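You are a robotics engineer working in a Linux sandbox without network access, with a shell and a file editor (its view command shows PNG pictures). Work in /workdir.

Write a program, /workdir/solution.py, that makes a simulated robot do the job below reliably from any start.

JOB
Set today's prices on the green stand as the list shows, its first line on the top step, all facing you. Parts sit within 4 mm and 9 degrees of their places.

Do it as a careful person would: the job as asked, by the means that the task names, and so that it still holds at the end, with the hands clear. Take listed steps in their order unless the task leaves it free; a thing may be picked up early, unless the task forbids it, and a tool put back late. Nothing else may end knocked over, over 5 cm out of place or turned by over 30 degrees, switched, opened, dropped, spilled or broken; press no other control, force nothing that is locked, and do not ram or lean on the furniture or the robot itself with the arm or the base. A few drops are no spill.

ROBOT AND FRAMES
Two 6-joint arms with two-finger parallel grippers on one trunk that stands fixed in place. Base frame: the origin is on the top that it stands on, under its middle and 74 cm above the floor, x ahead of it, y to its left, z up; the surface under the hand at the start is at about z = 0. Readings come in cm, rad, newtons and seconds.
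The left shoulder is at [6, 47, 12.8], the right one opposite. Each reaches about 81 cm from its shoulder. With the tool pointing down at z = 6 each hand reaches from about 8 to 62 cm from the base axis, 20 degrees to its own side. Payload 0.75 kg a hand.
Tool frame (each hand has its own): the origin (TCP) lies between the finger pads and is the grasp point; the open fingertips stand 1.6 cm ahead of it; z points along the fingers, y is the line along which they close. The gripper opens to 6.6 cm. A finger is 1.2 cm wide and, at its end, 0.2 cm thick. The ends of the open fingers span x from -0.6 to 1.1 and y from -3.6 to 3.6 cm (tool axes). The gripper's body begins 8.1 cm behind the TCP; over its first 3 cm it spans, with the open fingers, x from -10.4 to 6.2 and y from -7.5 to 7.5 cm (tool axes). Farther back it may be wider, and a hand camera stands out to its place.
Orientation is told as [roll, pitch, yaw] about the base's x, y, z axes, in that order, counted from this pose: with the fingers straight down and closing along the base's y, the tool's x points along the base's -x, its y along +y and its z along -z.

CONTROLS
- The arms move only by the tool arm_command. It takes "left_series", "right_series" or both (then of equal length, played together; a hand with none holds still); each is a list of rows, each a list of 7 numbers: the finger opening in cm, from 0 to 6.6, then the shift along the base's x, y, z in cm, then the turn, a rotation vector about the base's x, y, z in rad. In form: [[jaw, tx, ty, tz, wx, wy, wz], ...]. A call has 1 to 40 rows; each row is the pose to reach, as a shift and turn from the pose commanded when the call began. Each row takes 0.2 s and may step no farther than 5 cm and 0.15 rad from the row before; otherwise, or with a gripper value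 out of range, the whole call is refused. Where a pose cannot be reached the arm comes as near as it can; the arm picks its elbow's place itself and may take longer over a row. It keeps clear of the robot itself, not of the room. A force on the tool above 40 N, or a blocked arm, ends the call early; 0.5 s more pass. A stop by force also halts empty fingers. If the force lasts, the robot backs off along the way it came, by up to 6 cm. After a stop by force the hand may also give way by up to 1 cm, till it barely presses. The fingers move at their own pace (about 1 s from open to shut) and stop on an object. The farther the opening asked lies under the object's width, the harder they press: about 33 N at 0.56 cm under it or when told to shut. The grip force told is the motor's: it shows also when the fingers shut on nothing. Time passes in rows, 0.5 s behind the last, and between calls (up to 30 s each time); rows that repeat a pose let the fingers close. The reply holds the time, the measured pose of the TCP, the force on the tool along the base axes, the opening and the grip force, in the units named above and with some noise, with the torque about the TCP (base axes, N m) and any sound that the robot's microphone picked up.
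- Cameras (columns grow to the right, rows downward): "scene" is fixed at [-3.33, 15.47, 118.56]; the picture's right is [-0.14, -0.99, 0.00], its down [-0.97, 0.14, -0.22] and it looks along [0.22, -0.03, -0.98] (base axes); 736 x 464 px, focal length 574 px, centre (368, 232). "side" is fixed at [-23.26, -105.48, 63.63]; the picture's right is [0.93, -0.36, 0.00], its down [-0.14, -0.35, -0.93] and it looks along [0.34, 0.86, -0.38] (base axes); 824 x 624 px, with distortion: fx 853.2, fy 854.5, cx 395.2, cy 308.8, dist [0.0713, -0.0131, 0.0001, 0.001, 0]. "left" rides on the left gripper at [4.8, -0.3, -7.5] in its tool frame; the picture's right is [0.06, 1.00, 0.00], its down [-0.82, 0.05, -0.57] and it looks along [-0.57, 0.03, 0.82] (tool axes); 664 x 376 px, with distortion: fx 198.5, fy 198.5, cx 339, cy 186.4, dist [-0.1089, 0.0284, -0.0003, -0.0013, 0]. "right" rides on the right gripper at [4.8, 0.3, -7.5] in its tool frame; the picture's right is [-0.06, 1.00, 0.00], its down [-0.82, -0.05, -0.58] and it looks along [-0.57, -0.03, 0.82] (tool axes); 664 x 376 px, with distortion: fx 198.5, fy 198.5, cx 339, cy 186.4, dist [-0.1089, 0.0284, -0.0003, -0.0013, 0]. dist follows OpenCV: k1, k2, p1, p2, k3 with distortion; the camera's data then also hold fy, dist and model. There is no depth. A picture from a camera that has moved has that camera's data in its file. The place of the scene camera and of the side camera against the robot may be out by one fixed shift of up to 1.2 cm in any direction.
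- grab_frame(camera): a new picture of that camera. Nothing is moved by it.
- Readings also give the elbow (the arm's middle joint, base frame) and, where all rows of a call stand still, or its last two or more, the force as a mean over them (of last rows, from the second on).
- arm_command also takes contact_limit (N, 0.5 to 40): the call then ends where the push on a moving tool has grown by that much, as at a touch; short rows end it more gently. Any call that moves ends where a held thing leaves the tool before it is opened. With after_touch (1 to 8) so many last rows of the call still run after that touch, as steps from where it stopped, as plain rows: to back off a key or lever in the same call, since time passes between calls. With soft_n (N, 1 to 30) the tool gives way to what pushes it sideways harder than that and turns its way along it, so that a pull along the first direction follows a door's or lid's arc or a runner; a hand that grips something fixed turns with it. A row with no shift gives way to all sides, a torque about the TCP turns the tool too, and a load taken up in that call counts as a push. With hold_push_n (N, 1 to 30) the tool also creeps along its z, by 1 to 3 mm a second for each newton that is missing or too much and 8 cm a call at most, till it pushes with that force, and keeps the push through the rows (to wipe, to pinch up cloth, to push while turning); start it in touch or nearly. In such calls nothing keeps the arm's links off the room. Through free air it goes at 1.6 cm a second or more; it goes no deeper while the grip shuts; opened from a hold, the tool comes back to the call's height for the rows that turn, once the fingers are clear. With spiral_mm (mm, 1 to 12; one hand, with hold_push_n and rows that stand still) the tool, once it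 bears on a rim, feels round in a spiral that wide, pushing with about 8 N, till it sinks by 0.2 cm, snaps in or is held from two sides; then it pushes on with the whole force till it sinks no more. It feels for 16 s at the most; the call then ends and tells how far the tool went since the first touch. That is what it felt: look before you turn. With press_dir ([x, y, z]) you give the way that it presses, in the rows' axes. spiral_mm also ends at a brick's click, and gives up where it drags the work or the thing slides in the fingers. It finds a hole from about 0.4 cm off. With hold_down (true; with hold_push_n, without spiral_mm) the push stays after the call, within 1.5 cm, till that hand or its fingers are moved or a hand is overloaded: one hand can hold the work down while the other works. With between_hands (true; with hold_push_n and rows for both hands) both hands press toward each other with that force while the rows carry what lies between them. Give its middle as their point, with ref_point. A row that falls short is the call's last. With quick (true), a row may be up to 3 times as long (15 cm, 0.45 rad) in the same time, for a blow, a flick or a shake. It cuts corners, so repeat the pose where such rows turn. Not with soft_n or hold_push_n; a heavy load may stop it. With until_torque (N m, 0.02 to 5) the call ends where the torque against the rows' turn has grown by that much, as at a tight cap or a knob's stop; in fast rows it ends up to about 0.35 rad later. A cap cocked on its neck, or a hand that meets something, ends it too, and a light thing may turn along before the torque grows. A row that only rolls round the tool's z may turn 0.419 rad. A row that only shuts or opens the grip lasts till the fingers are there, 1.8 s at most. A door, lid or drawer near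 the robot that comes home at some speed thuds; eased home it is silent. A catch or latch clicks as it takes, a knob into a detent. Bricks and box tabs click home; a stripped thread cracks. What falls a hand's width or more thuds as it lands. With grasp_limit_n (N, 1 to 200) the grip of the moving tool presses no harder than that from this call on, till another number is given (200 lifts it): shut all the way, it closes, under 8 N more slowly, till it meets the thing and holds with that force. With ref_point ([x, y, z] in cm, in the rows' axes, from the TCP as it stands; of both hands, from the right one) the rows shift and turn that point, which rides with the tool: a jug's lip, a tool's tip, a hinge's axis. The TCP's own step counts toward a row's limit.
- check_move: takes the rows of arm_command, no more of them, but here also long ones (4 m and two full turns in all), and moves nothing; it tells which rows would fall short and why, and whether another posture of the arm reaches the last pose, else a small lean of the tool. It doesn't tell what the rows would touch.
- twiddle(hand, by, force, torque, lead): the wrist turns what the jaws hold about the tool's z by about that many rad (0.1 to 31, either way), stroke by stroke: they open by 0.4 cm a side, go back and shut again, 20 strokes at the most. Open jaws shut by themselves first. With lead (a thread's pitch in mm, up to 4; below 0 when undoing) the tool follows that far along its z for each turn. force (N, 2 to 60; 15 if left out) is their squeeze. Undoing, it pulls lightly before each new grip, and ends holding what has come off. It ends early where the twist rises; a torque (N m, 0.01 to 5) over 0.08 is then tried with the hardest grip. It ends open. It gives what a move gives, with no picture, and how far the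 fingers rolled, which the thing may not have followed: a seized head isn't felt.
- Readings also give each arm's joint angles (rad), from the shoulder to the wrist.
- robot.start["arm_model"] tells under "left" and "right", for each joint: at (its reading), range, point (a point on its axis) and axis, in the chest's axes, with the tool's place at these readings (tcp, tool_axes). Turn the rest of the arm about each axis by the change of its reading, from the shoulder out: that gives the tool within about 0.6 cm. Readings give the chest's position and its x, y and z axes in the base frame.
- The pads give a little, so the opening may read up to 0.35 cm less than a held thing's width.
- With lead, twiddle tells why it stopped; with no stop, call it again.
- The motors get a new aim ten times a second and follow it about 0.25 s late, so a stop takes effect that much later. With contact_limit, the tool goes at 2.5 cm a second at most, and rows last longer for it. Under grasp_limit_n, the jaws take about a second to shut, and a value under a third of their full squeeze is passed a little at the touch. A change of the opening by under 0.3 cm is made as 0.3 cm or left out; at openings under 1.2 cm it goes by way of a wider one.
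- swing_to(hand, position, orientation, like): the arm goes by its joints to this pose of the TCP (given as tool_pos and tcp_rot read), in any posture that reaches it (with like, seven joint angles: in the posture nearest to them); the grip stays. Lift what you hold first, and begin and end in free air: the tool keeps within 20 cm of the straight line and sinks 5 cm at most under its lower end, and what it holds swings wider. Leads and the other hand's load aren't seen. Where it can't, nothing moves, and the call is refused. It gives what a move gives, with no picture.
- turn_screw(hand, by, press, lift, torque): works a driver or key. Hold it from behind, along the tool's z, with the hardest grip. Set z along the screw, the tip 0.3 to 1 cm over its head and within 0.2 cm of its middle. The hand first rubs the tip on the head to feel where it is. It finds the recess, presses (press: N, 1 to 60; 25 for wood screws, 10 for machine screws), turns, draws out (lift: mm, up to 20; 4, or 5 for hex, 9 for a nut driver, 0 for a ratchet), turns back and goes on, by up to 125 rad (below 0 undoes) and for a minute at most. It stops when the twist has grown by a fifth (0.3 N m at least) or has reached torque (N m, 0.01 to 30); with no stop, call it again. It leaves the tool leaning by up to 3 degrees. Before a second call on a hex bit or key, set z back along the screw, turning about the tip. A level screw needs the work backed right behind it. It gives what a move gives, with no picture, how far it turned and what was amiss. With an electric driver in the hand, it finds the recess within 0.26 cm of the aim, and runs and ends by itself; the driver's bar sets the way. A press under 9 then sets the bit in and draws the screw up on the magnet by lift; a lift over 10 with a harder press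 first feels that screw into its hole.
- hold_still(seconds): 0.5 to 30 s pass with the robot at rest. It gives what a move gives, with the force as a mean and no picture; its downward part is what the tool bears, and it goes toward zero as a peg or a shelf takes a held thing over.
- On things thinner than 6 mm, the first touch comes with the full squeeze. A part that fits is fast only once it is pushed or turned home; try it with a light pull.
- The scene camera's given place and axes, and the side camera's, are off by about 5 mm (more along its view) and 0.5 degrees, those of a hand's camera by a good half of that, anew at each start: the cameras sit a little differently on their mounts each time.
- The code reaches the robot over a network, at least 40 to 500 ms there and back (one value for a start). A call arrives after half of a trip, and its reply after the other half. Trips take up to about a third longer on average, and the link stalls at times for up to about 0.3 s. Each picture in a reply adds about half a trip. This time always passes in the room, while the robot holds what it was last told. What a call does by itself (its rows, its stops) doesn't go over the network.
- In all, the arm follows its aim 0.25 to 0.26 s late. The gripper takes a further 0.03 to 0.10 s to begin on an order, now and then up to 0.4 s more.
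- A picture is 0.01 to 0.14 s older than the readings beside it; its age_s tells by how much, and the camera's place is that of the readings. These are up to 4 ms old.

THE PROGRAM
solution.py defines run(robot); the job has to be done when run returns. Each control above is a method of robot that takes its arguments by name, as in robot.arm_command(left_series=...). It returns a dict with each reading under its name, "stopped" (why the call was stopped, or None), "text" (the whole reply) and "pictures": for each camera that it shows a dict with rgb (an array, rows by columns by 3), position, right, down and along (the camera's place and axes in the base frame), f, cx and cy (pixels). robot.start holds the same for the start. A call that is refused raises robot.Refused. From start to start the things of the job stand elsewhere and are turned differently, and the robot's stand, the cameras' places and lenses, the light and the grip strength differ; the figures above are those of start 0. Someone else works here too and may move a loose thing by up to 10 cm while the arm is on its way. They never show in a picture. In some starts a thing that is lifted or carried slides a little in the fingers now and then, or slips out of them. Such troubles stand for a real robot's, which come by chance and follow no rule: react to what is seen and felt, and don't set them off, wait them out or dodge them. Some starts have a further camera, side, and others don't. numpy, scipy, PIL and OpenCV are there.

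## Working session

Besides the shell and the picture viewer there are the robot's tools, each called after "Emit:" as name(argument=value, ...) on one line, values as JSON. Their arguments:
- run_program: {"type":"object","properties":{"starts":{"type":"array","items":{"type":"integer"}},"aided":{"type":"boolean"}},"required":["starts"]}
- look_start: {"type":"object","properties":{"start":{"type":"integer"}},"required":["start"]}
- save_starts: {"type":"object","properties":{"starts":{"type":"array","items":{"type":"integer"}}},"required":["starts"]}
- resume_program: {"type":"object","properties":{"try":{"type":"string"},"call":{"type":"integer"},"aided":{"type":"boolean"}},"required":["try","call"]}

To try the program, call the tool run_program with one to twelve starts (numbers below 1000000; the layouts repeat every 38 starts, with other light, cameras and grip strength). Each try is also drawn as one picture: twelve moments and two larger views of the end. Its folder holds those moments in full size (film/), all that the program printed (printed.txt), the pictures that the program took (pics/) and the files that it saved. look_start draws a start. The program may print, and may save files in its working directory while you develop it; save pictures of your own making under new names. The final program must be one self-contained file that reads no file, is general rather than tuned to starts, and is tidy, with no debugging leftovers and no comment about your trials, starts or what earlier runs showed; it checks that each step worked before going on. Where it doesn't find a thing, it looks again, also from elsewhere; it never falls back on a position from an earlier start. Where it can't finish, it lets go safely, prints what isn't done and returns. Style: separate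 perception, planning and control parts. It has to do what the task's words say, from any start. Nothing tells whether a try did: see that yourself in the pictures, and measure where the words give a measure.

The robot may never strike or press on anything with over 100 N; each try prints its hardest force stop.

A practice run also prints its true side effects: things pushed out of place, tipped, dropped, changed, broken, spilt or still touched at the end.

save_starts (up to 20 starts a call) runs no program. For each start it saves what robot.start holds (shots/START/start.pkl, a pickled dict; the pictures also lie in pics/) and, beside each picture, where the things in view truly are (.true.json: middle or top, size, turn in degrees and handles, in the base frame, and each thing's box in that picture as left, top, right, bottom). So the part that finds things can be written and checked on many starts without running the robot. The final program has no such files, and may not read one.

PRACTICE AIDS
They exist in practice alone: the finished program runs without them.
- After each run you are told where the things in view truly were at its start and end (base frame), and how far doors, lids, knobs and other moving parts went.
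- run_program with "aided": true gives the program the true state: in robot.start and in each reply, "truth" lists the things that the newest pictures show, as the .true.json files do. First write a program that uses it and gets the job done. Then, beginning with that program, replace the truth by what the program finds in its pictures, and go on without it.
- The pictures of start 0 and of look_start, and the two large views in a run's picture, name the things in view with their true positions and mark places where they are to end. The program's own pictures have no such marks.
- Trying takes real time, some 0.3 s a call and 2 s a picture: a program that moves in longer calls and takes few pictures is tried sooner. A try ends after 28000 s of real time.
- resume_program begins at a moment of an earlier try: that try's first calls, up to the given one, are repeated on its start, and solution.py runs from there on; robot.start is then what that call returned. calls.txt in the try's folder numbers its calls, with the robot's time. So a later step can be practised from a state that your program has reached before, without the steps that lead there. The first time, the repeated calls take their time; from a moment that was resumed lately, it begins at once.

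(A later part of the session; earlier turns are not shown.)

Emit:
run_program(starts=[500,501,505,517,520,523,525,530,533,540,552,566])

```text
start 500: the program ran to its end; ended at 971 s after 556 calls; force stops 0; side effects: none; picture: runs/029_start500/film.png
truly, at the start (base frame, cm): tomato card middle [26.2, 38.5, 5.7], turned -90.0 degrees; number one tile middle [21.0, 31.5, 4.5], turned -90.0 degrees; number two tile middle [15.8, -16.5, 3.3], turned -90.0 degrees; number five tile middle [21.0, 26.5, 4.5], turned -90.0 degrees; aubergine card middle [26.2, -28.5, 5.7], turned -90.0 degrees; number one tile middle [21.0, -16.5, 4.5], turned -90.0 degrees; number four tile middle [15.8, 31.5, 3.3], turned -90.0 degrees; number zero tile middle [15.8, 26.5, 3.3], turned -90.0 degrees; carrot card middle [21.0, 38.5, 4.5], turned -90.0 degrees; number zero tile middle [15.8, -21.5, 3.3], turned -90.0 degrees; number seven tile middle [31.4, -21.5, 6.9], turned -90.0 degrees; number five tile middle [26.2, -16.5, 5.7], turned -90.0 degrees; lime card middle [21.0, -28.5, 4.5], turned -90.0 degrees; number zero tile middle [26.2, -21.5, 5.7], turned -90.0 degrees; number eight tile middle [26.2, 31.5, 5.7], turned -90.0 degrees; number zero tile middle [31.4, -16.5, 6.9], turned -90.0 degrees
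truly, at the end (base frame, cm): tomato card middle [31.8, 13.6, 10.0], turned -90.0 degrees; number one tile middle [31.7, 5.6, 10.0], turned -90.0 degrees; number two tile middle [31.8, -0.2, 10.0], turned -90.0 degrees; number five tile middle [21.6, -5.2, 5.6], turned -90.0 degrees; aubergine card middle [26.6, 13.6, 7.8], turned -90.0 degrees; number one tile middle [26.5, 5.6, 7.8], turned -90.0 degrees; number four tile middle [26.6, -0.1, 7.8], turned -89.0 degrees; number zero tile middle [21.4, 5.6, 5.6], turned -90.0 degrees; carrot card middle [21.3, 13.6, 5.6], turned -90.0 degrees; number zero tile middle [16.1, -5.3, 3.4], turned -90.0 degrees; number seven tile middle [21.4, -0.1, 5.6], turned -90.0 degrees; number five tile middle [31.8, -5.2, 10.0], turned -90.0 degrees; lime card middle [16.2, 13.6, 3.4], turned -90.0 degrees; number zero tile middle [16.2, 5.5, 3.4], turned -90.0 degrees; number eight tile middle [16.2, -0.1, 3.4], turned -90.0 degrees; number zero tile middle [26.6, -5.4, 7.8], turned -90.0 degrees
A step failed: the piece is not seen to sit in slot 4 of step 2 of the green stand.
A step failed: the left arm was stopped: stopped in row 5 (left hand): the held thing left the tool; the commanded pose is now the measured one.
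The prices are set.

start 501: the program ran to its end; ended at 819 s after 558 calls; force stops 0; side effects: none; picture: runs/029_start501/film.png
truly, at the start (base frame, cm): tomato card middle [26.2, 38.5, 5.7], turned -90.0 degrees; number one tile middle [21.0, 31.5, 4.5], turned -90.0 degrees; number two tile middle [15.8, -16.5, 3.3], turned -90.0 degrees; number five tile middle [21.0, 26.5, 4.5], turned -90.0 degrees; aubergine card middle [26.2, -28.5, 5.7], turned -90.0 degrees; number one tile middle [21.0, -16.5, 4.5], turned -90.0 degrees; number four tile middle [15.8, 31.5, 3.3], turned -90.0 degrees; number zero tile middle [15.8, 26.5, 3.3], turned -90.0 degrees; carrot card middle [21.0, 38.5, 4.5], turned -90.0 degrees; number zero tile middle [15.8, -21.5, 3.3], turned -90.0 degrees; number seven tile middle [31.4, -21.5, 6.9], turned -90.0 degrees; number five tile middle [26.2, -16.5, 5.7], turned -90.0 degrees; lime card middle [21.0, -28.5, 4.5], turned -90.0 degrees; number zero tile middle [26.2, -21.5, 5.7], turned -90.0 degrees; number eight tile middle [26.2, 31.5, 5.7], turned -90.0 degrees; number zero tile middle [31.4, -16.5, 6.9], turned -90.0 degrees
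truly, at the end (base frame, cm): tomato card middle [31.8, 13.6, 10.0], turned -90.0 degrees; number one tile middle [31.8, 5.4, 10.0], turned -90.0 degrees; number two tile middle [31.9, -0.1, 10.0], turned -90.0 degrees; number five tile middle [21.4, -5.2, 5.6], turned -90.0 degrees; aubergine card middle [26.6, 13.5, 7.8], turned -90.0 degrees; number one tile middle [26.5, 5.4, 7.8], turned -90.0 degrees; number four tile middle [26.6, -0.2, 7.8], turned -90.0 degrees; number zero tile middle [21.4, 5.5, 5.6], turned -90.0 degrees; carrot card middle [21.4, 13.5, 5.6], turned -90.0 degrees; number zero tile middle [16.2, -5.4, 3.4], turned -90.0 degrees; number seven tile middle [21.2, -0.2, 5.6], turned -90.0 degrees; number five tile middle [31.8, -5.3, 10.0], turned -90.0 degrees; lime card middle [16.2, 13.5, 3.4], turned -90.0 degrees; number zero tile middle [16.2, 5.4, 3.4], turned -90.0 degrees; number eight tile middle [16.3, 0.0, 3.4], turned -90.0 degrees; number zero tile middle [26.6, -5.3, 7.8], turned -90.0 degrees
A step failed: the piece is not seen to sit in slot 3 of step 2 of the green stand.
The prices are set.

start 505: the program ran to its end; ended at 940 s after 553 calls; force stops 0; side effects: none; picture: runs/029_start505/film.png
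truly, at the start (base frame, cm): tomato card middle [26.2, 33.5, 5.7], turned -90.0 degrees; number one tile middle [21.0, 26.5, 4.5], turned -90.0 degrees; number two tile middle [15.8, -21.5, 3.3], turned -90.0 degrees; number five tile middle [21.0, 21.5, 4.5], turned -90.0 degrees; aubergine card middle [26.2, -33.5, 5.7], turned -90.0 degrees; number one tile middle [21.0, -21.5, 4.5], turned -90.0 degrees; number four tile middle [15.8, 26.5, 3.3], turned -90.0 degrees; number zero tile middle [15.8, 21.5, 3.3], turned -90.0 degrees; carrot card middle [21.0, 33.5, 4.5], turned -90.0 degrees; number zero tile middle [15.8, -26.5, 3.3], turned -90.0 degrees; number seven tile middle [31.4, -26.5, 6.9], turned -90.0 degrees; number five tile middle [26.2, -21.5, 5.7], turned -90.0 degrees; lime card middle [21.0, -33.5, 4.5], turned -90.0 degrees; number zero tile middle [26.2, -26.5, 5.7], turned -90.0 degrees; number eight tile middle [26.2, 26.5, 5.7], turned -90.0 degrees; number zero tile middle [31.4, -21.5, 6.9], turned -90.0 degrees
truly, at the end (base frame, cm): tomato card middle [32.0, 8.5, 10.0], turned -90.0 degrees; number one tile middle [26.6, 0.6, 7.8], turned -90.0 degrees; number two tile middle [31.8, -5.1, 10.0], turned -90.0 degrees; number five tile middle [21.4, -10.2, 5.6], turned -90.0 degrees; aubergine card middle [26.6, 8.5, 7.8], turned -90.0 degrees; number one tile middle [31.8, 0.5, 10.0], turned -90.0 degrees; number four tile middle [26.6, -5.0, 7.8], turned -90.0 degrees; number zero tile middle [16.2, 0.6, 3.4], turned -90.0 degrees; carrot card middle [21.4, 8.6, 5.6], turned -90.0 degrees; number zero tile middle [26.7, -10.3, 7.8], turned -90.0 degrees; number seven tile middle [21.4, -5.1, 5.6], turned -90.0 degrees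; number five tile middle [31.8, -10.4, 10.0], turned -90.0 degrees; lime card middle [16.1, 8.6, 3.4], turned -90.0 degrees; number zero tile middle [16.1, -10.4, 3.4], turned -90.0 degrees; number eight tile middle [16.2, -5.0, 3.4], turned -90.0 degrees; number zero tile middle [21.4, 0.5, 5.6], turned -90.0 degrees
The prices are set.

start 517: the program ran to its end; ended at 752 s after 524 calls; force stops 0; side effects: none; picture: runs/029_start517/film.png
truly, at the start (base frame, cm): tomato card middle [26.2, 43.5, 5.7], turned -90.0 degrees; number one tile middle [21.0, 36.5, 4.5], turned -90.0 degrees; number two tile middle [15.8, -11.5, 3.3], turned -90.0 degrees; number five tile middle [21.0, 31.5, 4.5], turned -90.0 degrees; aubergine card middle [26.2, -23.5, 5.7], turned -90.0 degrees; number one tile middle [21.0, -11.5, 4.5], turned -90.0 degrees; number four tile middle [15.8, 36.5, 3.3], turned -90.0 degrees; number zero tile middle [15.8, 31.5, 3.3], turned -90.0 degrees; carrot card middle [21.0, 43.5, 4.5], turned -90.0 degrees; number zero tile middle [15.8, -16.5, 3.3], turned -90.0 degrees; number seven tile middle [31.4, -16.5, 6.9], turned -90.0 degrees; number five tile middle [26.2, -11.5, 5.7], turned -90.0 degrees; lime card middle [21.0, -23.5, 4.5], turned -90.0 degrees; number zero tile middle [26.2, -16.5, 5.7], turned -90.0 degrees; number eight tile middle [26.2, 36.5, 5.7], turned -90.0 degrees; number zero tile middle [31.4, -11.5, 6.9], turned -90.0 degrees
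truly, at the end (base frame, cm): tomato card middle [31.8, 18.6, 10.0], turned -90.0 degrees; number one tile middle [31.9, 10.4, 10.0], turned -90.0 degrees; number two tile middle [31.8, 4.9, 10.0], turned -90.0 degrees; number five tile middle [21.3, -0.2, 5.6], turned -90.0 degrees; aubergine card middle [26.6, 18.6, 7.8], turned -90.0 degrees; number one tile middle [26.6, 10.4, 7.8], turned -90.0 degrees; number four tile middle [26.6, 4.9, 7.8], turned -90.0 degrees; number zero tile middle [21.4, 10.6, 5.6], turned -90.0 degrees; carrot card middle [21.4, 18.6, 5.6], turned -90.0 degrees; number zero tile middle [16.0, -0.2, 3.4], turned -90.0 degrees; number seven tile middle [21.4, 4.9, 5.6], turned -90.0 degrees; number five tile middle [31.7, -0.2, 10.0], turned -90.0 degrees; lime card middle [16.4, 18.5, 3.4], turned -90.0 degrees; number zero tile middle [16.3, 10.4, 3.4], turned -90.0 degrees; number eight tile middle [16.3, 4.9, 3.4], turned -90.0 degrees; number zero tile middle [26.5, -0.3, 7.8], turned -90.0 degrees
A step failed: the piece is not seen to sit in slot 1 of step 1 of the green stand.
A step failed: the piece is not seen to sit in slot 4 of step 1 of the green stand.
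The prices are set.

start 520: the program ran to its end; ended at 935 s after 572 calls; force stops 0; side effects: none; picture: runs/029_start520/film.png
truly, at the start (base frame, cm): tomato card middle [26.2, 33.5, 5.7], turned -90.0 degrees; number one tile middle [21.0, 26.5, 4.5], turned -90.0 degrees; number two tile middle [15.8, -21.5, 3.3], turned -90.0 degrees; number five tile middle [21.0, 21.5, 4.5], turned -90.0 degrees; aubergine card middle [26.2, -33.5, 5.7], turned -90.0 degrees; number one tile middle [21.0, -21.5, 4.5], turned -90.0 degrees; number four tile middle [15.8, 26.5, 3.3], turned -90.0 degrees; number zero tile middle [15.8, 21.5, 3.3], turned -90.0 degrees; carrot card middle [21.0, 33.5, 4.5], turned -90.0 degrees; number zero tile middle [15.8, -26.5, 3.3], turned -90.0 degrees; number seven tile middle [31.4, -26.5, 6.9], turned -90.0 degrees; number five tile middle [26.2, -21.5, 5.7], turned -90.0 degrees; lime card middle [21.0, -33.5, 4.5], turned -90.0 degrees; number zero tile middle [26.2, -26.5, 5.7], turned -90.0 degrees; number eight tile middle [26.2, 26.5, 5.7], turned -90.0 degrees; number zero tile middle [31.4, -21.5, 6.9], turned -90.0 degrees
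truly, at the end (base frame, cm): tomato card middle [31.8, 8.4, 10.0], turned -90.0 degrees; number one tile middle [31.8, 0.5, 10.0], turned -90.0 degrees; number two tile middle [31.8, -5.1, 10.0], turned -90.0 degrees; number five tile middle [21.4, -10.4, 5.6], turned -90.0 degrees; aubergine card middle [26.4, 8.6, 7.8], turned -90.0 degrees; number one tile middle [26.6, 0.5, 7.8], turned -90.0 degrees; number four tile middle [26.6, -5.1, 7.8], turned -90.0 degrees; number zero tile middle [21.4, 0.4, 5.6], turned -90.0 degrees; carrot card middle [21.4, 8.6, 5.6], turned -90.0 degrees; number zero tile middle [16.2, -10.3, 3.4], turned -90.0 degrees; number seven tile middle [21.4, -5.2, 5.6], turned -90.0 degrees; number five tile middle [31.8, -10.2, 10.0], turned -90.0 degrees; lime card middle [16.2, 8.6, 3.4], turned -90.0 degrees; number zero tile middle [16.2, 0.5, 3.4], turned -90.0 degrees; number eight tile middle [16.3, -5.1, 3.4], turned -90.0 degrees; number zero tile middle [26.6, -10.3, 7.8], turned -90.0 degrees
The prices are set.

start 523: the program ran to its end; ended at 760 s after 553 calls; force stops 0; side effects: none; picture: runs/029_start523/film.png
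truly, at the start (base frame, cm): tomato card middle [26.2, 43.5, 5.7], turned -90.0 degrees; number one tile middle [21.0, 36.5, 4.5], turned -90.0 degrees; number two tile middle [15.8, -11.5, 3.3], turned -90.0 degrees; number five tile middle [21.0, 31.5, 4.5], turned -90.0 degrees; aubergine card middle [26.2, -23.5, 5.7], turned -90.0 degrees; number one tile middle [21.0, -11.5, 4.5], turned -90.0 degrees; number four tile middle [15.8, 36.5, 3.3], turned -90.0 degrees; number zero tile middle [15.8, 31.5, 3.3], turned -90.0 degrees; carrot card middle [21.0, 43.5, 4.5], turned -90.0 degrees; number zero tile middle [15.8, -16.5, 3.3], turned -90.0 degrees; number seven tile middle [31.4, -16.5, 6.9], turned -90.0 degrees; number five tile middle [26.2, -11.5, 5.7], turned -90.0 degrees; lime card middle [21.0, -23.5, 4.5], turned -90.0 degrees; number zero tile middle [26.2, -16.5, 5.7], turned -90.0 degrees; number eight tile middle [26.2, 36.5, 5.7], turned -90.0 degrees; number zero tile middle [31.4, -11.5, 6.9], turned -90.0 degrees
truly, at the end (base frame, cm): tomato card middle [31.7, 18.5, 10.0], turned -90.0 degrees; number one tile middle [31.8, 10.5, 10.0], turned -90.0 degrees; number two tile middle [31.8, 4.9, 10.0], turned -90.0 degrees; number five tile middle [31.8, -0.3, 10.0], turned -90.0 degrees; aubergine card middle [26.6, 18.6, 7.8], turned -90.0 degrees; number one tile middle [26.7, 10.6, 7.8], turned -90.0 degrees; number four tile middle [26.6, 4.8, 7.8], turned -90.0 degrees; number zero tile middle [21.4, 10.5, 5.6], turned -90.0 degrees; carrot card middle [21.6, 18.6, 5.6], turned -90.0 degrees; number zero tile middle [16.2, -0.3, 3.4], turned -90.0 degrees; number seven tile middle [21.3, 5.0, 5.6], turned -90.0 degrees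; number five tile middle [21.4, -0.4, 5.6], turned -90.0 degrees; lime card middle [16.2, 18.6, 3.4], turned -90.0 degrees; number zero tile middle [16.1, 10.5, 3.4], turned -90.0 degrees; number eight tile middle [16.2, 5.0, 3.4], turned -90.0 degrees; number zero tile middle [26.6, -0.3, 7.8], turned -90.0 degrees
The prices are set.

start 525: the program ran to its end; ended at 784 s after 567 calls; force stops 0; side effects: none; picture: runs/029_start525/film.png
truly, at the start (base frame, cm): tomato card middle [26.2, 28.5, 5.7], turned -90.0 degrees; number one tile middle [21.0, 21.5, 4.5], turned -90.0 degrees; number two tile middle [15.8, -26.5, 3.3], turned -90.0 degrees; number five tile middle [21.0, 16.5, 4.5], turned -90.0 degrees; aubergine card middle [26.2, -38.5, 5.7], turned -90.0 degrees; number one tile middle [21.0, -26.5, 4.5], turned -90.0 degrees; number four tile middle [15.8, 21.5, 3.3], turned -90.0 degrees; number zero tile middle [15.8, 16.5, 3.3], turned -90.0 degrees; carrot card middle [21.0, 28.5, 4.5], turned -90.0 degrees; number zero tile middle [15.8, -31.5, 3.3], turned -90.0 degrees; number seven tile middle [31.4, -31.5, 6.9], turned -90.0 degrees; number five tile middle [26.2, -26.5, 5.7], turned -90.0 degrees; lime card middle [21.0, -38.5, 4.5], turned -90.0 degrees; number zero tile middle [26.2, -31.5, 5.7], turned -90.0 degrees; number eight tile middle [26.2, 21.5, 5.7], turned -90.0 degrees; number zero tile middle [31.4, -26.5, 6.9], turned -90.0 degrees
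truly, at the end (base frame, cm): tomato card middle [31.9, 3.4, 10.0], turned -90.0 degrees; number one tile middle [26.6, -4.5, 7.8], turned -90.0 degrees; number two tile middle [31.8, -10.2, 10.0], turned -90.0 degrees; number five tile middle [21.3, -15.3, 5.6], turned -90.0 degrees; aubergine card middle [26.6, 3.6, 7.8], turned -90.0 degrees; number one tile middle [31.8, -4.5, 10.0], turned -90.0 degrees; number four tile middle [26.6, -10.1, 7.8], turned -90.0 degrees; number zero tile middle [16.2, -4.5, 3.4], turned -90.0 degrees; carrot card middle [21.4, 3.5, 5.6], turned -90.0 degrees; number zero tile middle [16.2, -15.4, 3.4], turned -90.0 degrees; number seven tile middle [21.3, -10.2, 5.6], turned -90.0 degrees; number five tile middle [31.8, -15.4, 10.0], turned -90.0 degrees; lime card middle [16.2, 3.4, 3.4], turned -90.0 degrees; number zero tile middle [21.5, -4.6, 5.6], turned -90.0 degrees; number eight tile middle [16.2, -10.0, 3.4], turned -90.0 degrees; number zero tile middle [26.6, -15.3, 7.8], turned -90.0 degrees
The prices are set.

start 530: the program ran to its end; ended at 727 s after 506 calls; force stops 0; side effects: none; picture: runs/029_start530/film.png
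truly, at the start (base frame, cm): tomato card middle [26.2, 43.5, 5.7], turned -90.0 degrees; number one tile middle [21.0, 36.5, 4.5], turned -90.0 degrees; number two tile middle [15.8, -11.5, 3.3], turned -90.0 degrees; number five tile middle [21.0, 31.5, 4.5], turned -90.0 degrees; aubergine card middle [26.2, -23.5, 5.7], turned -90.0 degrees; number one tile middle [21.0, -11.5, 4.5], turned -90.0 degrees; number four tile middle [15.8, 36.5, 3.3], turned -90.0 degrees; number zero tile middle [15.8, 31.5, 3.3], turned -90.0 degrees; carrot card middle [21.0, 43.5, 4.5], turned -90.0 degrees; number zero tile middle [15.8, -16.5, 3.3], turned -90.0 degrees; number seven tile middle [31.4, -16.5, 6.9], turned -90.0 degrees; number five tile middle [26.2, -11.5, 5.7], turned -90.0 degrees; lime card middle [21.0, -23.5, 4.5], turned -90.0 degrees; number zero tile middle [26.2, -16.5, 5.7], turned -90.0 degrees; number eight tile middle [26.2, 36.5, 5.7], turned -90.0 degrees; number zero tile middle [31.4, -11.5, 6.9], turned -90.0 degrees
truly, at the end (base frame, cm): tomato card middle [31.7, 18.5, 10.0], turned -90.0 degrees; number one tile middle [31.8, 10.5, 10.0], turned -90.0 degrees; number two tile middle [31.8, 5.0, 10.0], turned -90.0 degrees; number five tile middle [31.8, -0.4, 10.0], turned -90.0 degrees; aubergine card middle [26.6, 18.5, 7.8], turned -90.0 degrees; number one tile middle [26.6, 10.5, 7.8], turned -90.0 degrees; number four tile middle [26.5, 5.0, 7.8], turned -90.0 degrees; number zero tile middle [21.3, 10.6, 5.6], turned -90.0 degrees; carrot card middle [21.4, 18.6, 5.6], turned -90.0 degrees; number zero tile middle [16.1, -0.3, 3.4], turned -90.0 degrees; number seven tile middle [21.3, 4.8, 5.6], turned -90.0 degrees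; number five tile middle [21.4, -0.3, 5.6], turned -90.0 degrees; lime card middle [16.2, 18.6, 3.4], turned -91.0 degrees; number zero tile middle [16.2, 10.5, 3.4], turned -90.0 degrees; number eight tile middle [16.2, 5.0, 3.4], turned -90.0 degrees; number zero tile middle [26.6, -0.3, 7.8], turned -90.0 degrees
A step failed: the piece is not seen to sit in slot 4 of step 1 of the green stand.
The prices are set.

start 533: the program ran to its end; ended at 824 s after 550 calls; force stops 0; side effects: none; picture: runs/029_start533/film.png
truly, at the start (base frame, cm): tomato card middle [26.2, 43.5, 5.7], turned -90.0 degrees; number one tile middle [21.0, 36.5, 4.5], turned -90.0 degrees; number two tile middle [15.8, -11.5, 3.3], turned -90.0 degrees; number five tile middle [21.0, 31.5, 4.5], turned -90.0 degrees; aubergine card middle [26.2, -23.5, 5.7], turned -90.0 degrees; number one tile middle [21.0, -11.5, 4.5], turned -90.0 degrees; number four tile middle [15.8, 36.5, 3.3], turned -90.0 degrees; number zero tile middle [15.8, 31.5, 3.3], turned -90.0 degrees; carrot card middle [21.0, 43.5, 4.5], turned -90.0 degrees; number zero tile middle [15.8, -16.5, 3.3], turned -90.0 degrees; number seven tile middle [31.4, -16.5, 6.9], turned -90.0 degrees; number five tile middle [26.2, -11.5, 5.7], turned -90.0 degrees; lime card middle [21.0, -23.5, 4.5], turned -90.0 degrees; number zero tile middle [26.2, -16.5, 5.7], turned -90.0 degrees; number eight tile middle [26.2, 36.5, 5.7], turned -90.0 degrees; number zero tile middle [31.4, -11.5, 6.9], turned -90.0 degrees
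truly, at the end (base frame, cm): tomato card middle [31.8, 18.5, 10.0], turned -90.0 degrees; number one tile middle [31.8, 10.6, 10.0], turned -90.0 degrees; number two tile middle [31.9, 4.8, 10.0], turned -90.0 degrees; number five tile middle [31.8, -0.2, 10.0], turned -90.0 degrees; aubergine card middle [26.6, 18.5, 7.8], turned -90.0 degrees; number one tile middle [26.6, 10.4, 7.8], turned -90.0 degrees; number four tile middle [26.6, 4.9, 7.8], turned -90.0 degrees; number zero tile middle [21.4, 10.5, 5.6], turned -90.0 degrees; carrot card middle [21.4, 18.5, 5.6], turned -90.0 degrees; number zero tile middle [16.2, -0.3, 3.4], turned -90.0 degrees; number seven tile middle [21.4, 4.9, 5.6], turned -90.0 degrees; number five tile middle [21.4, -0.3, 5.6], turned -90.0 degrees; lime card middle [16.2, 18.6, 3.4], turned -90.0 degrees; number zero tile middle [16.2, 10.5, 3.4], turned -90.0 degrees; number eight tile middle [16.2, 4.9, 3.4], turned -90.0 degrees; number zero tile middle [26.5, -0.3, 7.8], turned -90.0 degrees
The prices are set.

start 540: the program ran to its end; ended at 868 s after 504 calls; force stops 0; side effects: none; picture: runs/029_start540/film.png
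truly, at the start (base frame, cm): tomato card middle [26.2, 38.5, 5.7], turned -90.0 degrees; number one tile middle [21.0, 31.5, 4.5], turned -90.0 degrees; number two tile middle [15.8, -16.5, 3.3], turned -90.0 degrees; number five tile middle [21.0, 26.5, 4.5], turned -90.0 degrees; aubergine card middle [26.2, -28.5, 5.7], turned -90.0 degrees; number one tile middle [21.0, -16.5, 4.5], turned -90.0 degrees; number four tile middle [15.8, 31.5, 3.3], turned -90.0 degrees; number zero tile middle [15.8, 26.5, 3.3], turned -90.0 degrees; carrot card middle [21.0, 38.5, 4.5], turned -90.0 degrees; number zero tile middle [15.8, -21.5, 3.3], turned -90.0 degrees; number seven tile middle [31.4, -21.5, 6.9], turned -90.0 degrees; number five tile middle [26.2, -16.5, 5.7], turned -90.0 degrees; lime card middle [21.0, -28.5, 4.5], turned -90.0 degrees; number zero tile middle [26.2, -21.5, 5.7], turned -90.0 degrees; number eight tile middle [26.2, 31.5, 5.7], turned -90.0 degrees; number zero tile middle [31.4, -16.5, 6.9], turned -90.0 degrees
truly, at the end (base frame, cm): tomato card middle [31.8, 13.5, 10.0], turned -90.0 degrees; number one tile middle [31.8, 5.6, 10.0], turned -90.0 degrees; number two tile middle [31.8, 0.0, 10.0], turned -90.0 degrees; number five tile middle [21.4, -5.2, 5.6], turned -90.0 degrees; aubergine card middle [26.6, 13.4, 7.8], turned -90.0 degrees; number one tile middle [26.5, 5.5, 7.8], turned -90.0 degrees; number four tile middle [26.7, 0.0, 7.8], turned -90.0 degrees; number zero tile middle [21.4, 5.6, 5.6], turned -90.0 degrees; carrot card middle [21.4, 13.6, 5.6], turned -90.0 degrees; number zero tile middle [16.2, -5.3, 3.4], turned -90.0 degrees; number seven tile middle [21.4, -0.1, 5.6], turned -90.0 degrees;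 number five tile middle [31.8, -5.3, 10.0], turned -90.0 degrees; lime card middle [16.2, 13.6, 3.4], turned -90.0 degrees; number zero tile middle [16.2, 5.4, 3.4], turned -90.0 degrees; number eight tile middle [16.3, 0.0, 3.4], turned -90.0 degrees; number zero tile middle [26.6, -5.3, 7.8], turned -90.0 degrees
The prices are set.

start 552: the program ran to its end; ended at 735 s after 562 calls; force stops 0; side effects: none; picture: runs/029_start552/film.png
truly, at the start (base frame, cm): tomato card middle [26.2, 38.5, 5.7], turned -90.0 degrees; number one tile middle [21.0, 31.5, 4.5], turned -90.0 degrees; number two tile middle [15.8, -16.5, 3.3], turned -90.0 degrees; number five tile middle [21.0, 26.5, 4.5], turned -90.0 degrees; aubergine card middle [26.2, -28.5, 5.7], turned -90.0 degrees; number one tile middle [21.0, -16.5, 4.5], turned -90.0 degrees; number four tile middle [15.8, 31.5, 3.3], turned -90.0 degrees; number zero tile middle [15.8, 26.5, 3.3], turned -90.0 degrees; carrot card middle [21.0, 38.5, 4.5], turned -90.0 degrees; number zero tile middle [15.8, -21.5, 3.3], turned -90.0 degrees; number seven tile middle [31.4, -21.5, 6.9], turned -90.0 degrees; number five tile middle [26.2, -16.5, 5.7], turned -90.0 degrees; lime card middle [21.0, -28.5, 4.5], turned -90.0 degrees; number zero tile middle [26.2, -21.5, 5.7], turned -90.0 degrees; number eight tile middle [26.2, 31.5, 5.7], turned -90.0 degrees; number zero tile middle [31.4, -16.5, 6.9], turned -90.0 degrees
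truly, at the end (base frame, cm): tomato card middle [31.8, 13.6, 10.0], turned -90.0 degrees; number one tile middle [31.8, 5.6, 10.0], turned -90.0 degrees; number two tile middle [31.7, -0.2, 10.0], turned -90.0 degrees; number five tile middle [21.4, -5.3, 5.6], turned -90.0 degrees; aubergine card middle [26.6, 13.6, 7.8], turned -90.0 degrees; number one tile middle [26.5, 5.5, 7.8], turned -90.0 degrees; number four tile middle [26.6, -0.1, 7.8], turned -90.0 degrees; number zero tile middle [21.5, 5.4, 5.6], turned -90.0 degrees; carrot card middle [21.6, 13.5, 5.6], turned -90.0 degrees; number zero tile middle [16.2, -5.4, 3.4], turned -90.0 degrees; number seven tile middle [21.3, -0.2, 5.6], turned -90.0 degrees; number five tile middle [31.8, -5.3, 10.0], turned -90.0 degrees; lime card middle [16.2, 13.5, 3.4], turned -90.0 degrees; number zero tile middle [16.2, 5.6, 3.4], turned -90.0 degrees; number eight tile middle [16.3, -0.1, 3.4], turned -90.0 degrees; number zero tile middle [26.6, -5.3, 7.8], turned -90.0 degrees
The prices are set.

start 566: the program ran to its end; ended at 963 s after 552 calls; force stops 0; side effects: none; picture: runs/029_start566/film.png
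truly, at the start (base frame, cm): tomato card middle [26.2, 38.5, 5.7], turned -90.0 degrees; number one tile middle [21.0, 31.5, 4.5], turned -90.0 degrees; number two tile middle [15.8, -16.5, 3.3], turned -90.0 degrees; number five tile middle [21.0, 26.5, 4.5], turned -90.0 degrees; aubergine card middle [26.2, -28.5, 5.7], turned -90.0 degrees; number one tile middle [21.0, -16.5, 4.5], turned -90.0 degrees; number four tile middle [15.8, 31.5, 3.3], turned -90.0 degrees; number zero tile middle [15.8, 26.5, 3.3], turned -90.0 degrees; carrot card middle [21.0, 38.5, 4.5], turned -90.0 degrees; number zero tile middle [15.8, -21.5, 3.3], turned -90.0 degrees; number seven tile middle [31.4, -21.5, 6.9], turned -90.0 degrees; number five tile middle [26.2, -16.5, 5.7], turned -90.0 degrees; lime card middle [21.0, -28.5, 4.5], turned -90.0 degrees; number zero tile middle [26.2, -21.5, 5.7], turned -90.0 degrees; number eight tile middle [26.2, 31.5, 5.7], turned -90.0 degrees; number zero tile middle [31.4, -16.5, 6.9], turned -90.0 degrees
truly, at the end (base frame, cm): tomato card middle [31.7, 13.6, 10.0], turned -90.0 degrees; number one tile middle [31.8, 5.6, 10.0], turned -90.0 degrees; number two tile middle [31.8, -0.1, 10.0], turned -90.0 degrees; number five tile middle [21.4, -5.3, 5.6], turned -90.0 degrees; aubergine card middle [26.6, 13.4, 7.8], turned -90.0 degrees; number one tile middle [26.7, 5.5, 7.8], turned -90.0 degrees; number four tile middle [16.6, 27.0, 2.3], turned -180.0 degrees; number zero tile middle [21.4, 5.5, 5.6], turned -90.0 degrees; carrot card middle [21.4, 13.6, 5.6], turned -90.0 degrees; number zero tile middle [16.1, -5.4, 3.4], turned -90.0 degrees; number seven tile middle [21.4, -0.2, 5.6], turned -90.0 degrees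; number five tile middle [31.8, -5.3, 10.0], turned -90.0 degrees; lime card middle [16.2, 13.5, 3.4], turned -90.0 degrees; number zero tile middle [16.2, 5.4, 3.4], turned -90.0 degrees; number eight tile middle [16.2, 0.0, 3.4], turned -90.0 degrees; number zero tile middle [26.6, -5.3, 7.8], turned -90.0 degrees
A step failed: the left arm was stopped: stopped in row 9 (left hand): the held thing left the tool; the commanded pose is now the measured one.
A step failed: the lost piece is not seen standing where the fingers could take it.
Not done: slot 3 of step 3 of the green stand is empty.
```

View /workdir/runs/029_start566/film.png

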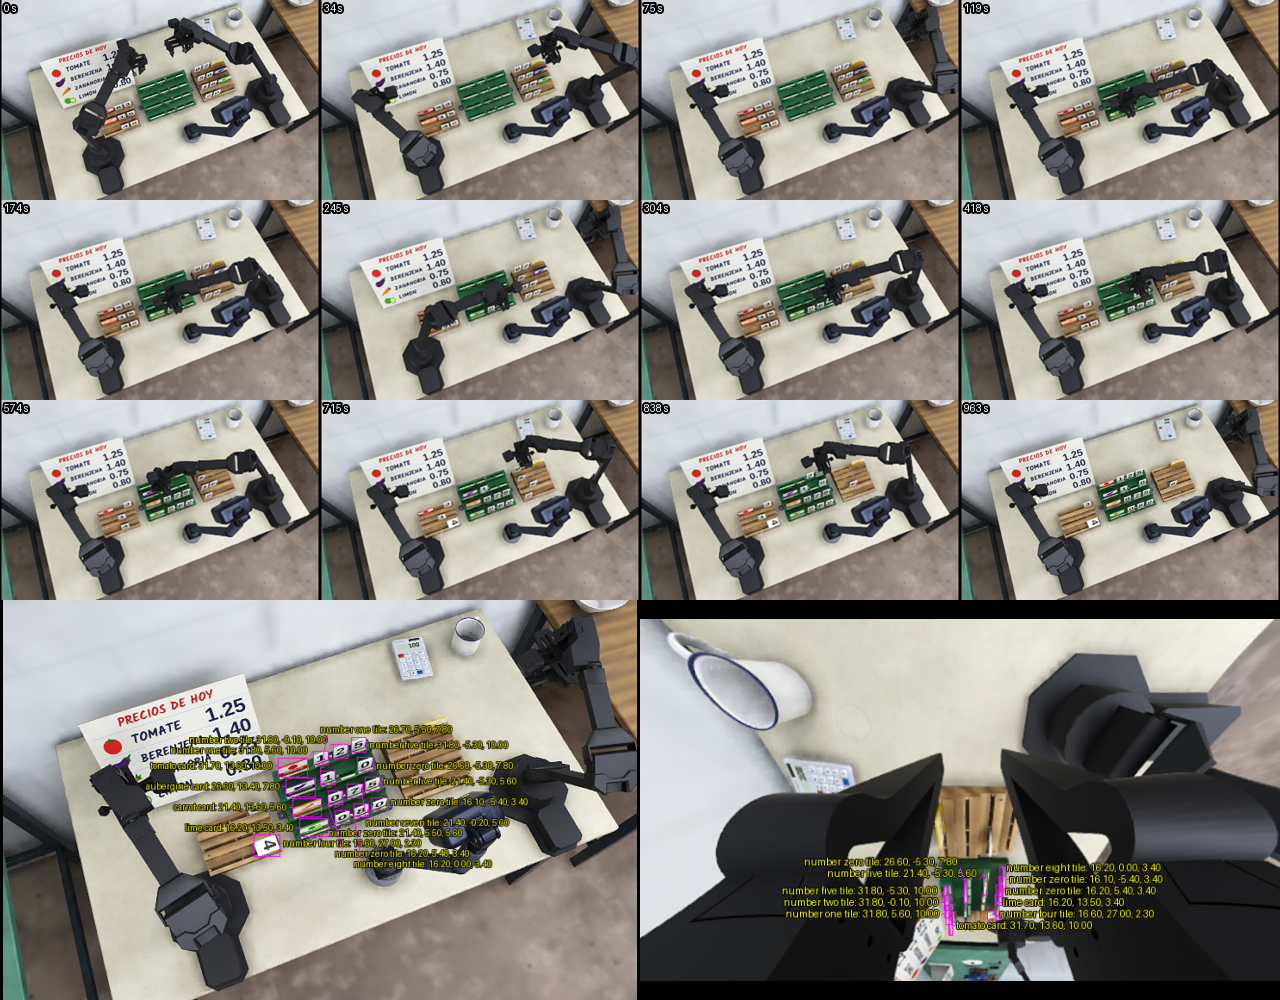

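```bash
cd /workdir; cat exp/drop.py; cat mkdrops.py; wc -l exp/d_stray_general.py; ls runs | cut -c1-3 | uniq -c | tr '\n' ' '
```

```text
def _exp(robot):
    job = Job(robot); rng = np.random.default_rng(int(abs(robot.start["left_tool_pos"][0]) * 1000 + abs(robot.start["right_tool_pos"][1]) * 100))
    job.find_fixtures()
    for hand in job.hands.values(): hand.calibrate()
    for side in ("right", "left"): job.survey_rack(side)
    job.read_prices()
    list(job.fixed_views())
    for _ in range(rng.integers(0, 9)):
        job.move(*job.plan()[0], 0.0)
    slots = [(s, sl) for s, r in job.racks.items() for sl in rng.permutation(r.slots) if sl.piece]
    truth = robot.grab_frame(camera="scene")["truth"]; bad = []
    for side, slot in slots:
        c = transform(slot.seat(), [0, 0, 3])
        if min(np.linalg.norm(t["centre"] - c) for t in robot.start["truth"] if "centre" in t) > 2.3: continue
        if any(abs(b[0] - c[0]) < 6 and abs(b[1] - c[1]) < 4 for b in bad): continue
        with attempt():
            hand = job.use(side); piece = slot.piece
            hand.pick(slot, np.radians(rng.choice([6, 12, 18, 30])), job.fixtures)
            here = hand.arm.commanded(); zs = [0.84, 2.95, 5.7, 8.4, 10.5, 11.4, 11.4]; k = int(rng.integers(1, 4))
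            hand.arm.note(robot.arm_command(**{side + "_series": [[0.0 if i < k else 1.3, 0, 0, z, 0, 0, 0] for i, z in enumerate(zs)]}))
            hand.arm.friction.travelled([hand.arm.joints - hand.arm.chain.solve(here, hand.arm.joints)])
            hand.piece = None; hand.arm.jaw = WIDE_OPEN
            dev("drop", side=side, slot=(slot.row, slot.column), piece=piece, k=k, seat=slot.seat(), fixtures=[(f.name, f.pose, [None if s.piece is None else (s.piece.width, s.piece.colour, s.trust) for s in f.slots]) for f in job.fixtures])
            for x, y, z, lean in ((0, 1, 14, 0), (-8, 0, 13, 0), (-4, 4, 11, 0.3), (3, -2, 14, -0.15)):
                with attempt():
                    hand.travel([slot.seat() @ pose([x, y * OUTWARD[side], z], working_axes(side, lean))], 4.5)
                    hand.look(slot.fixture)
            truth = [e for k_, e in _LOG if k_ == "grab_frame"][-1]["reply"]["truth"]
            bad += [t["centre"] for t in truth if t.get("tilt", 0) > 8]
            slot.piece, slot.trust = piece, 0.0
    for hand in job.hands.values(): hand.park()
    list(job.fixed_views())
_run = _exp
"""collect drop samples -> v/drops.pkl"""
from lg import *
import __main__, types
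mod=types.ModuleType('solution');mod.Piece=Piece;sys.modules['solution']=mod
out=[]
for r in sys.argv[1:]:
 for d in sorted(glob.glob(f'/workdir/runs/{r}*')):
  L=load(os.path.basename(d));T0=[t for t in L[0][1]['reply']['truth']]
  for i,(k,e) in enumerate(L):
    if k=='grab_frame': tr=e['reply'].get('truth',[])
    if k=='gripped': cur=None
    if k=='drop':
        before=tr;cur=dict(key=f"{os.path.basename(d)}:{i}",**{a:b for a,b in e.items() if a!='pic'},views=[],truth=[],before=tr);out.append(cur)
    if k=='look' and out and 'cur' in dir() and cur and e['opening']>6:
        cur['views'].append((i,e['pic'],e['tool']@e['mount'],e['mount'],e['fit']['count'],e['fit']['share']))
        cur['truth']+=[t for t in tr if 'centre' in t and t not in cur['truth']]
for m in out:
    c=transform(m['seat'],[0,0,3]);b=min(m['before'],key=lambda t:np.linalg.norm(t.get('centre',[0,0,0])-c))
    cand=[t for t in m['truth'] if t['name']==b['name']] if np.linalg.norm(b['centre']-c)<2.3 else []
    m['t']=t=min(cand,key=lambda t:np.linalg.norm(t['centre']-c),default=None)
    print(m['key'][9:],m['side'][0],m['slot'],'k',m['k'],len(m['views']),t and ((np.array(t['centre'])-b['centre']).round(1).tolist(),t['yaw']+90,t['tilt']),end=' | ')
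pickle.dump(out,open('v/drops.pkl','wb'))
133 exp/d_stray_general.py
      1 003       2 004       1 005       1 006       4 007       1 008       1 009      12 010      12 011      12 012       6 013       4 014      12 015      12 016      12 017       6 018      12 019       2 020       4 021       4 022       4 023      12 024      12 025       1 026       8 027       4 028      12 029 
```

```bash
cd /workdir && cp -r src src_v3 && sed -n '18,70p' src/a_geom.py && sed -n '1,45p' src/b_parts.py && sed -n '/^class Fixture/,$p' src/b_parts.py
```

```text
# =============================================================================
# Geometry (cm, rad; a pose is a 4 x 4 matrix)
# =============================================================================

def turn(vector):
    return Rotation.from_rotvec(vector).as_matrix()


def turn_vector(matrix):
    return Rotation.from_matrix(matrix).as_rotvec()


def pose(position=(0, 0, 0), axes=None):
    result = np.eye(4)
    result[:3, 3] = position
    if axes is not None:
        result[:3, :3] = axes
    return result


def inverse(frame):
    return pose(-frame[:3, :3].T @ frame[:3, 3], frame[:3, :3].T)


def transform(frame, points):
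    return np.asarray(points, float) @ frame[:3, :3].T + frame[:3, 3]


def difference(goal, now):
    """Shift and turn, in the parent's axes, that lead from one pose to the other."""
    return np.r_[goal[:3, 3] - now[:3, 3], turn_vector(goal[:3, :3] @ now[:3, :3].T)]


def displaced(frame, step):
    return pose(frame[:3, 3] + step[:3], turn(step[3:]) @ frame[:3, :3])


def raised(frame, height):
    return pose([0, 0, height]) @ frame


def unit(vectors):
    return vectors / (np.linalg.norm(vectors, axis=-1, keepdims=True) + 1e-12)


# =============================================================================
# The parts: sizes and rough colours of the pieces, the stand and the racks
#
# A fixture's frame has x from its front to its back and z up. A piece's frame sits in the middle
# of its foot, with y along its width and z up; its face looks along -x.
# =============================================================================

TABLE = np.array([170.0, 155.0, 120.0])
GREEN = ((25, 80, 42), (20, 64, 34))
WOOD = ((125, 88, 48), (100, 68, 38))
CREAM = (200, 190, 140)
WHITE = (215, 208, 200)
PAPER = (215, 205, 185)

TILE_WIDTH, CARD_WIDTH, PIECE_HEIGHT, PIECE_THICKNESS = 4.0, 8.0, 6.0, 0.5
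MIDDLE = np.array([0, 0, PIECE_HEIGHT / 2])
SLOT_GAP, SLOT_END_PLAY = 0.87, 0.2
ROW_PITCH = 5.2
STEPS = 4


class Piece:
    """A number tile or a produce card. Its legibility stays 0 until it has been read."""

    def __init__(self, width, colour=WHITE, digit=None, legibility=0.0):
        self.width, self.colour = width, np.array(colour, float)
        self.digit, self.legibility = digit, legibility
        self.low = np.array([-PIECE_THICKNESS / 2, -width / 2, 0])
        self.high = np.array([PIECE_THICKNESS / 2, width / 2, PIECE_HEIGHT])

    def box(self, foot=(0, 0, 0), trust=1.0):
        return self.low + foot, self.high + foot, self.colour, 0.68 * self.colour, trust

    def corners(self):
        return np.array(list(itertools.product(*zip(self.low, self.high))))

    def top(self):
        return np.linspace([0, -0.4 * self.width, PIECE_HEIGHT], [0, 0.4 * self.width, PIECE_HEIGHT], 20)


class Slot:
    """A pocket that holds one piece upright.

    offset is the piece's pose against its seat, and trust tells how far its edges may serve as landmarks.
class Fixture:
    """The stand or a rack. Its region is the range of the base's y in which it is looked for."""

    def __init__(self, name, colour, region):
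        self.name, self.colour, self.region = name, colour, region
        self.steps, self.marks, self.slots = [], [], []
        self.pose = None

    def model(self, spacing=0.4):
        contents = [slot.piece.box(slot.floor, slot.trust) if slot.piece else slot.opening() for slot in self.slots]
        return Model(self.steps + self.marks + contents, spacing)


def make_stand():
    """Four steps, each with a card slot and three tile slots behind cream strips, and a fixed decimal point."""
    stand = Fixture("green stand", GREEN[0], (-55, 55))
    columns = ((8.5, CARD_WIDTH), (0.5, TILE_WIDTH), (-5.1, TILE_WIDTH), (-10.3, TILE_WIDTH))
    for row in range(STEPS):
        front, top = ROW_PITCH * row - 9.4, 2.0 + 2.2 * row
        stand.steps.append(([front, -14, 0], [min(front + ROW_PITCH, 9.4), 14, top], *GREEN, 1))
        stand.marks.append(([front + 1.35, -2.7, top], [front + 1.85, -1.9, top + 1.2], WHITE, WHITE, 0))
        for column, (y, width) in enumerate(columns):
            half = width / 2 + 0.09
            stand.marks.append(([front + 0.38, y - half, top], [front + 0.92, y + half, top + 0.03], CREAM, CREAM, 1))
            stand.slots.append(Slot(stand, row, column, [front + 1.6, y, top], width, 1.6))
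    return stand


def make_rack(side):
    """Wooden steps, each with two tile slots and, at the outer end, a card slot; taken as full until read."""
    rows, outward = (3, 1) if side == "left" else (4, -1)
    rack = Fixture(side + " rack", WOOD[0], sorted((0, 55 * outward)))
    columns = ((-7, TILE_WIDTH), (-2, TILE_WIDTH), (5, CARD_WIDTH))
    for row in range(rows):
        x, top = ROW_PITCH * (row - (rows - 1) / 2), 1.5 + 1.2 * row
        front, back = x - (2.7 if row else 1.6), x + (2.5 if row < rows - 1 else 1.6)
        rack.steps.append(([front, -10, 0], [back, 10, top], *WOOD, 1))
        for column, (y, width) in enumerate(columns):
            slot = Slot(rack, row, column, [x, outward * y, top], width, 1.2)
            slot.note(Piece(width), trust=float(width == TILE_WIDTH))
            rack.slots.append(slot)
    return rack
```

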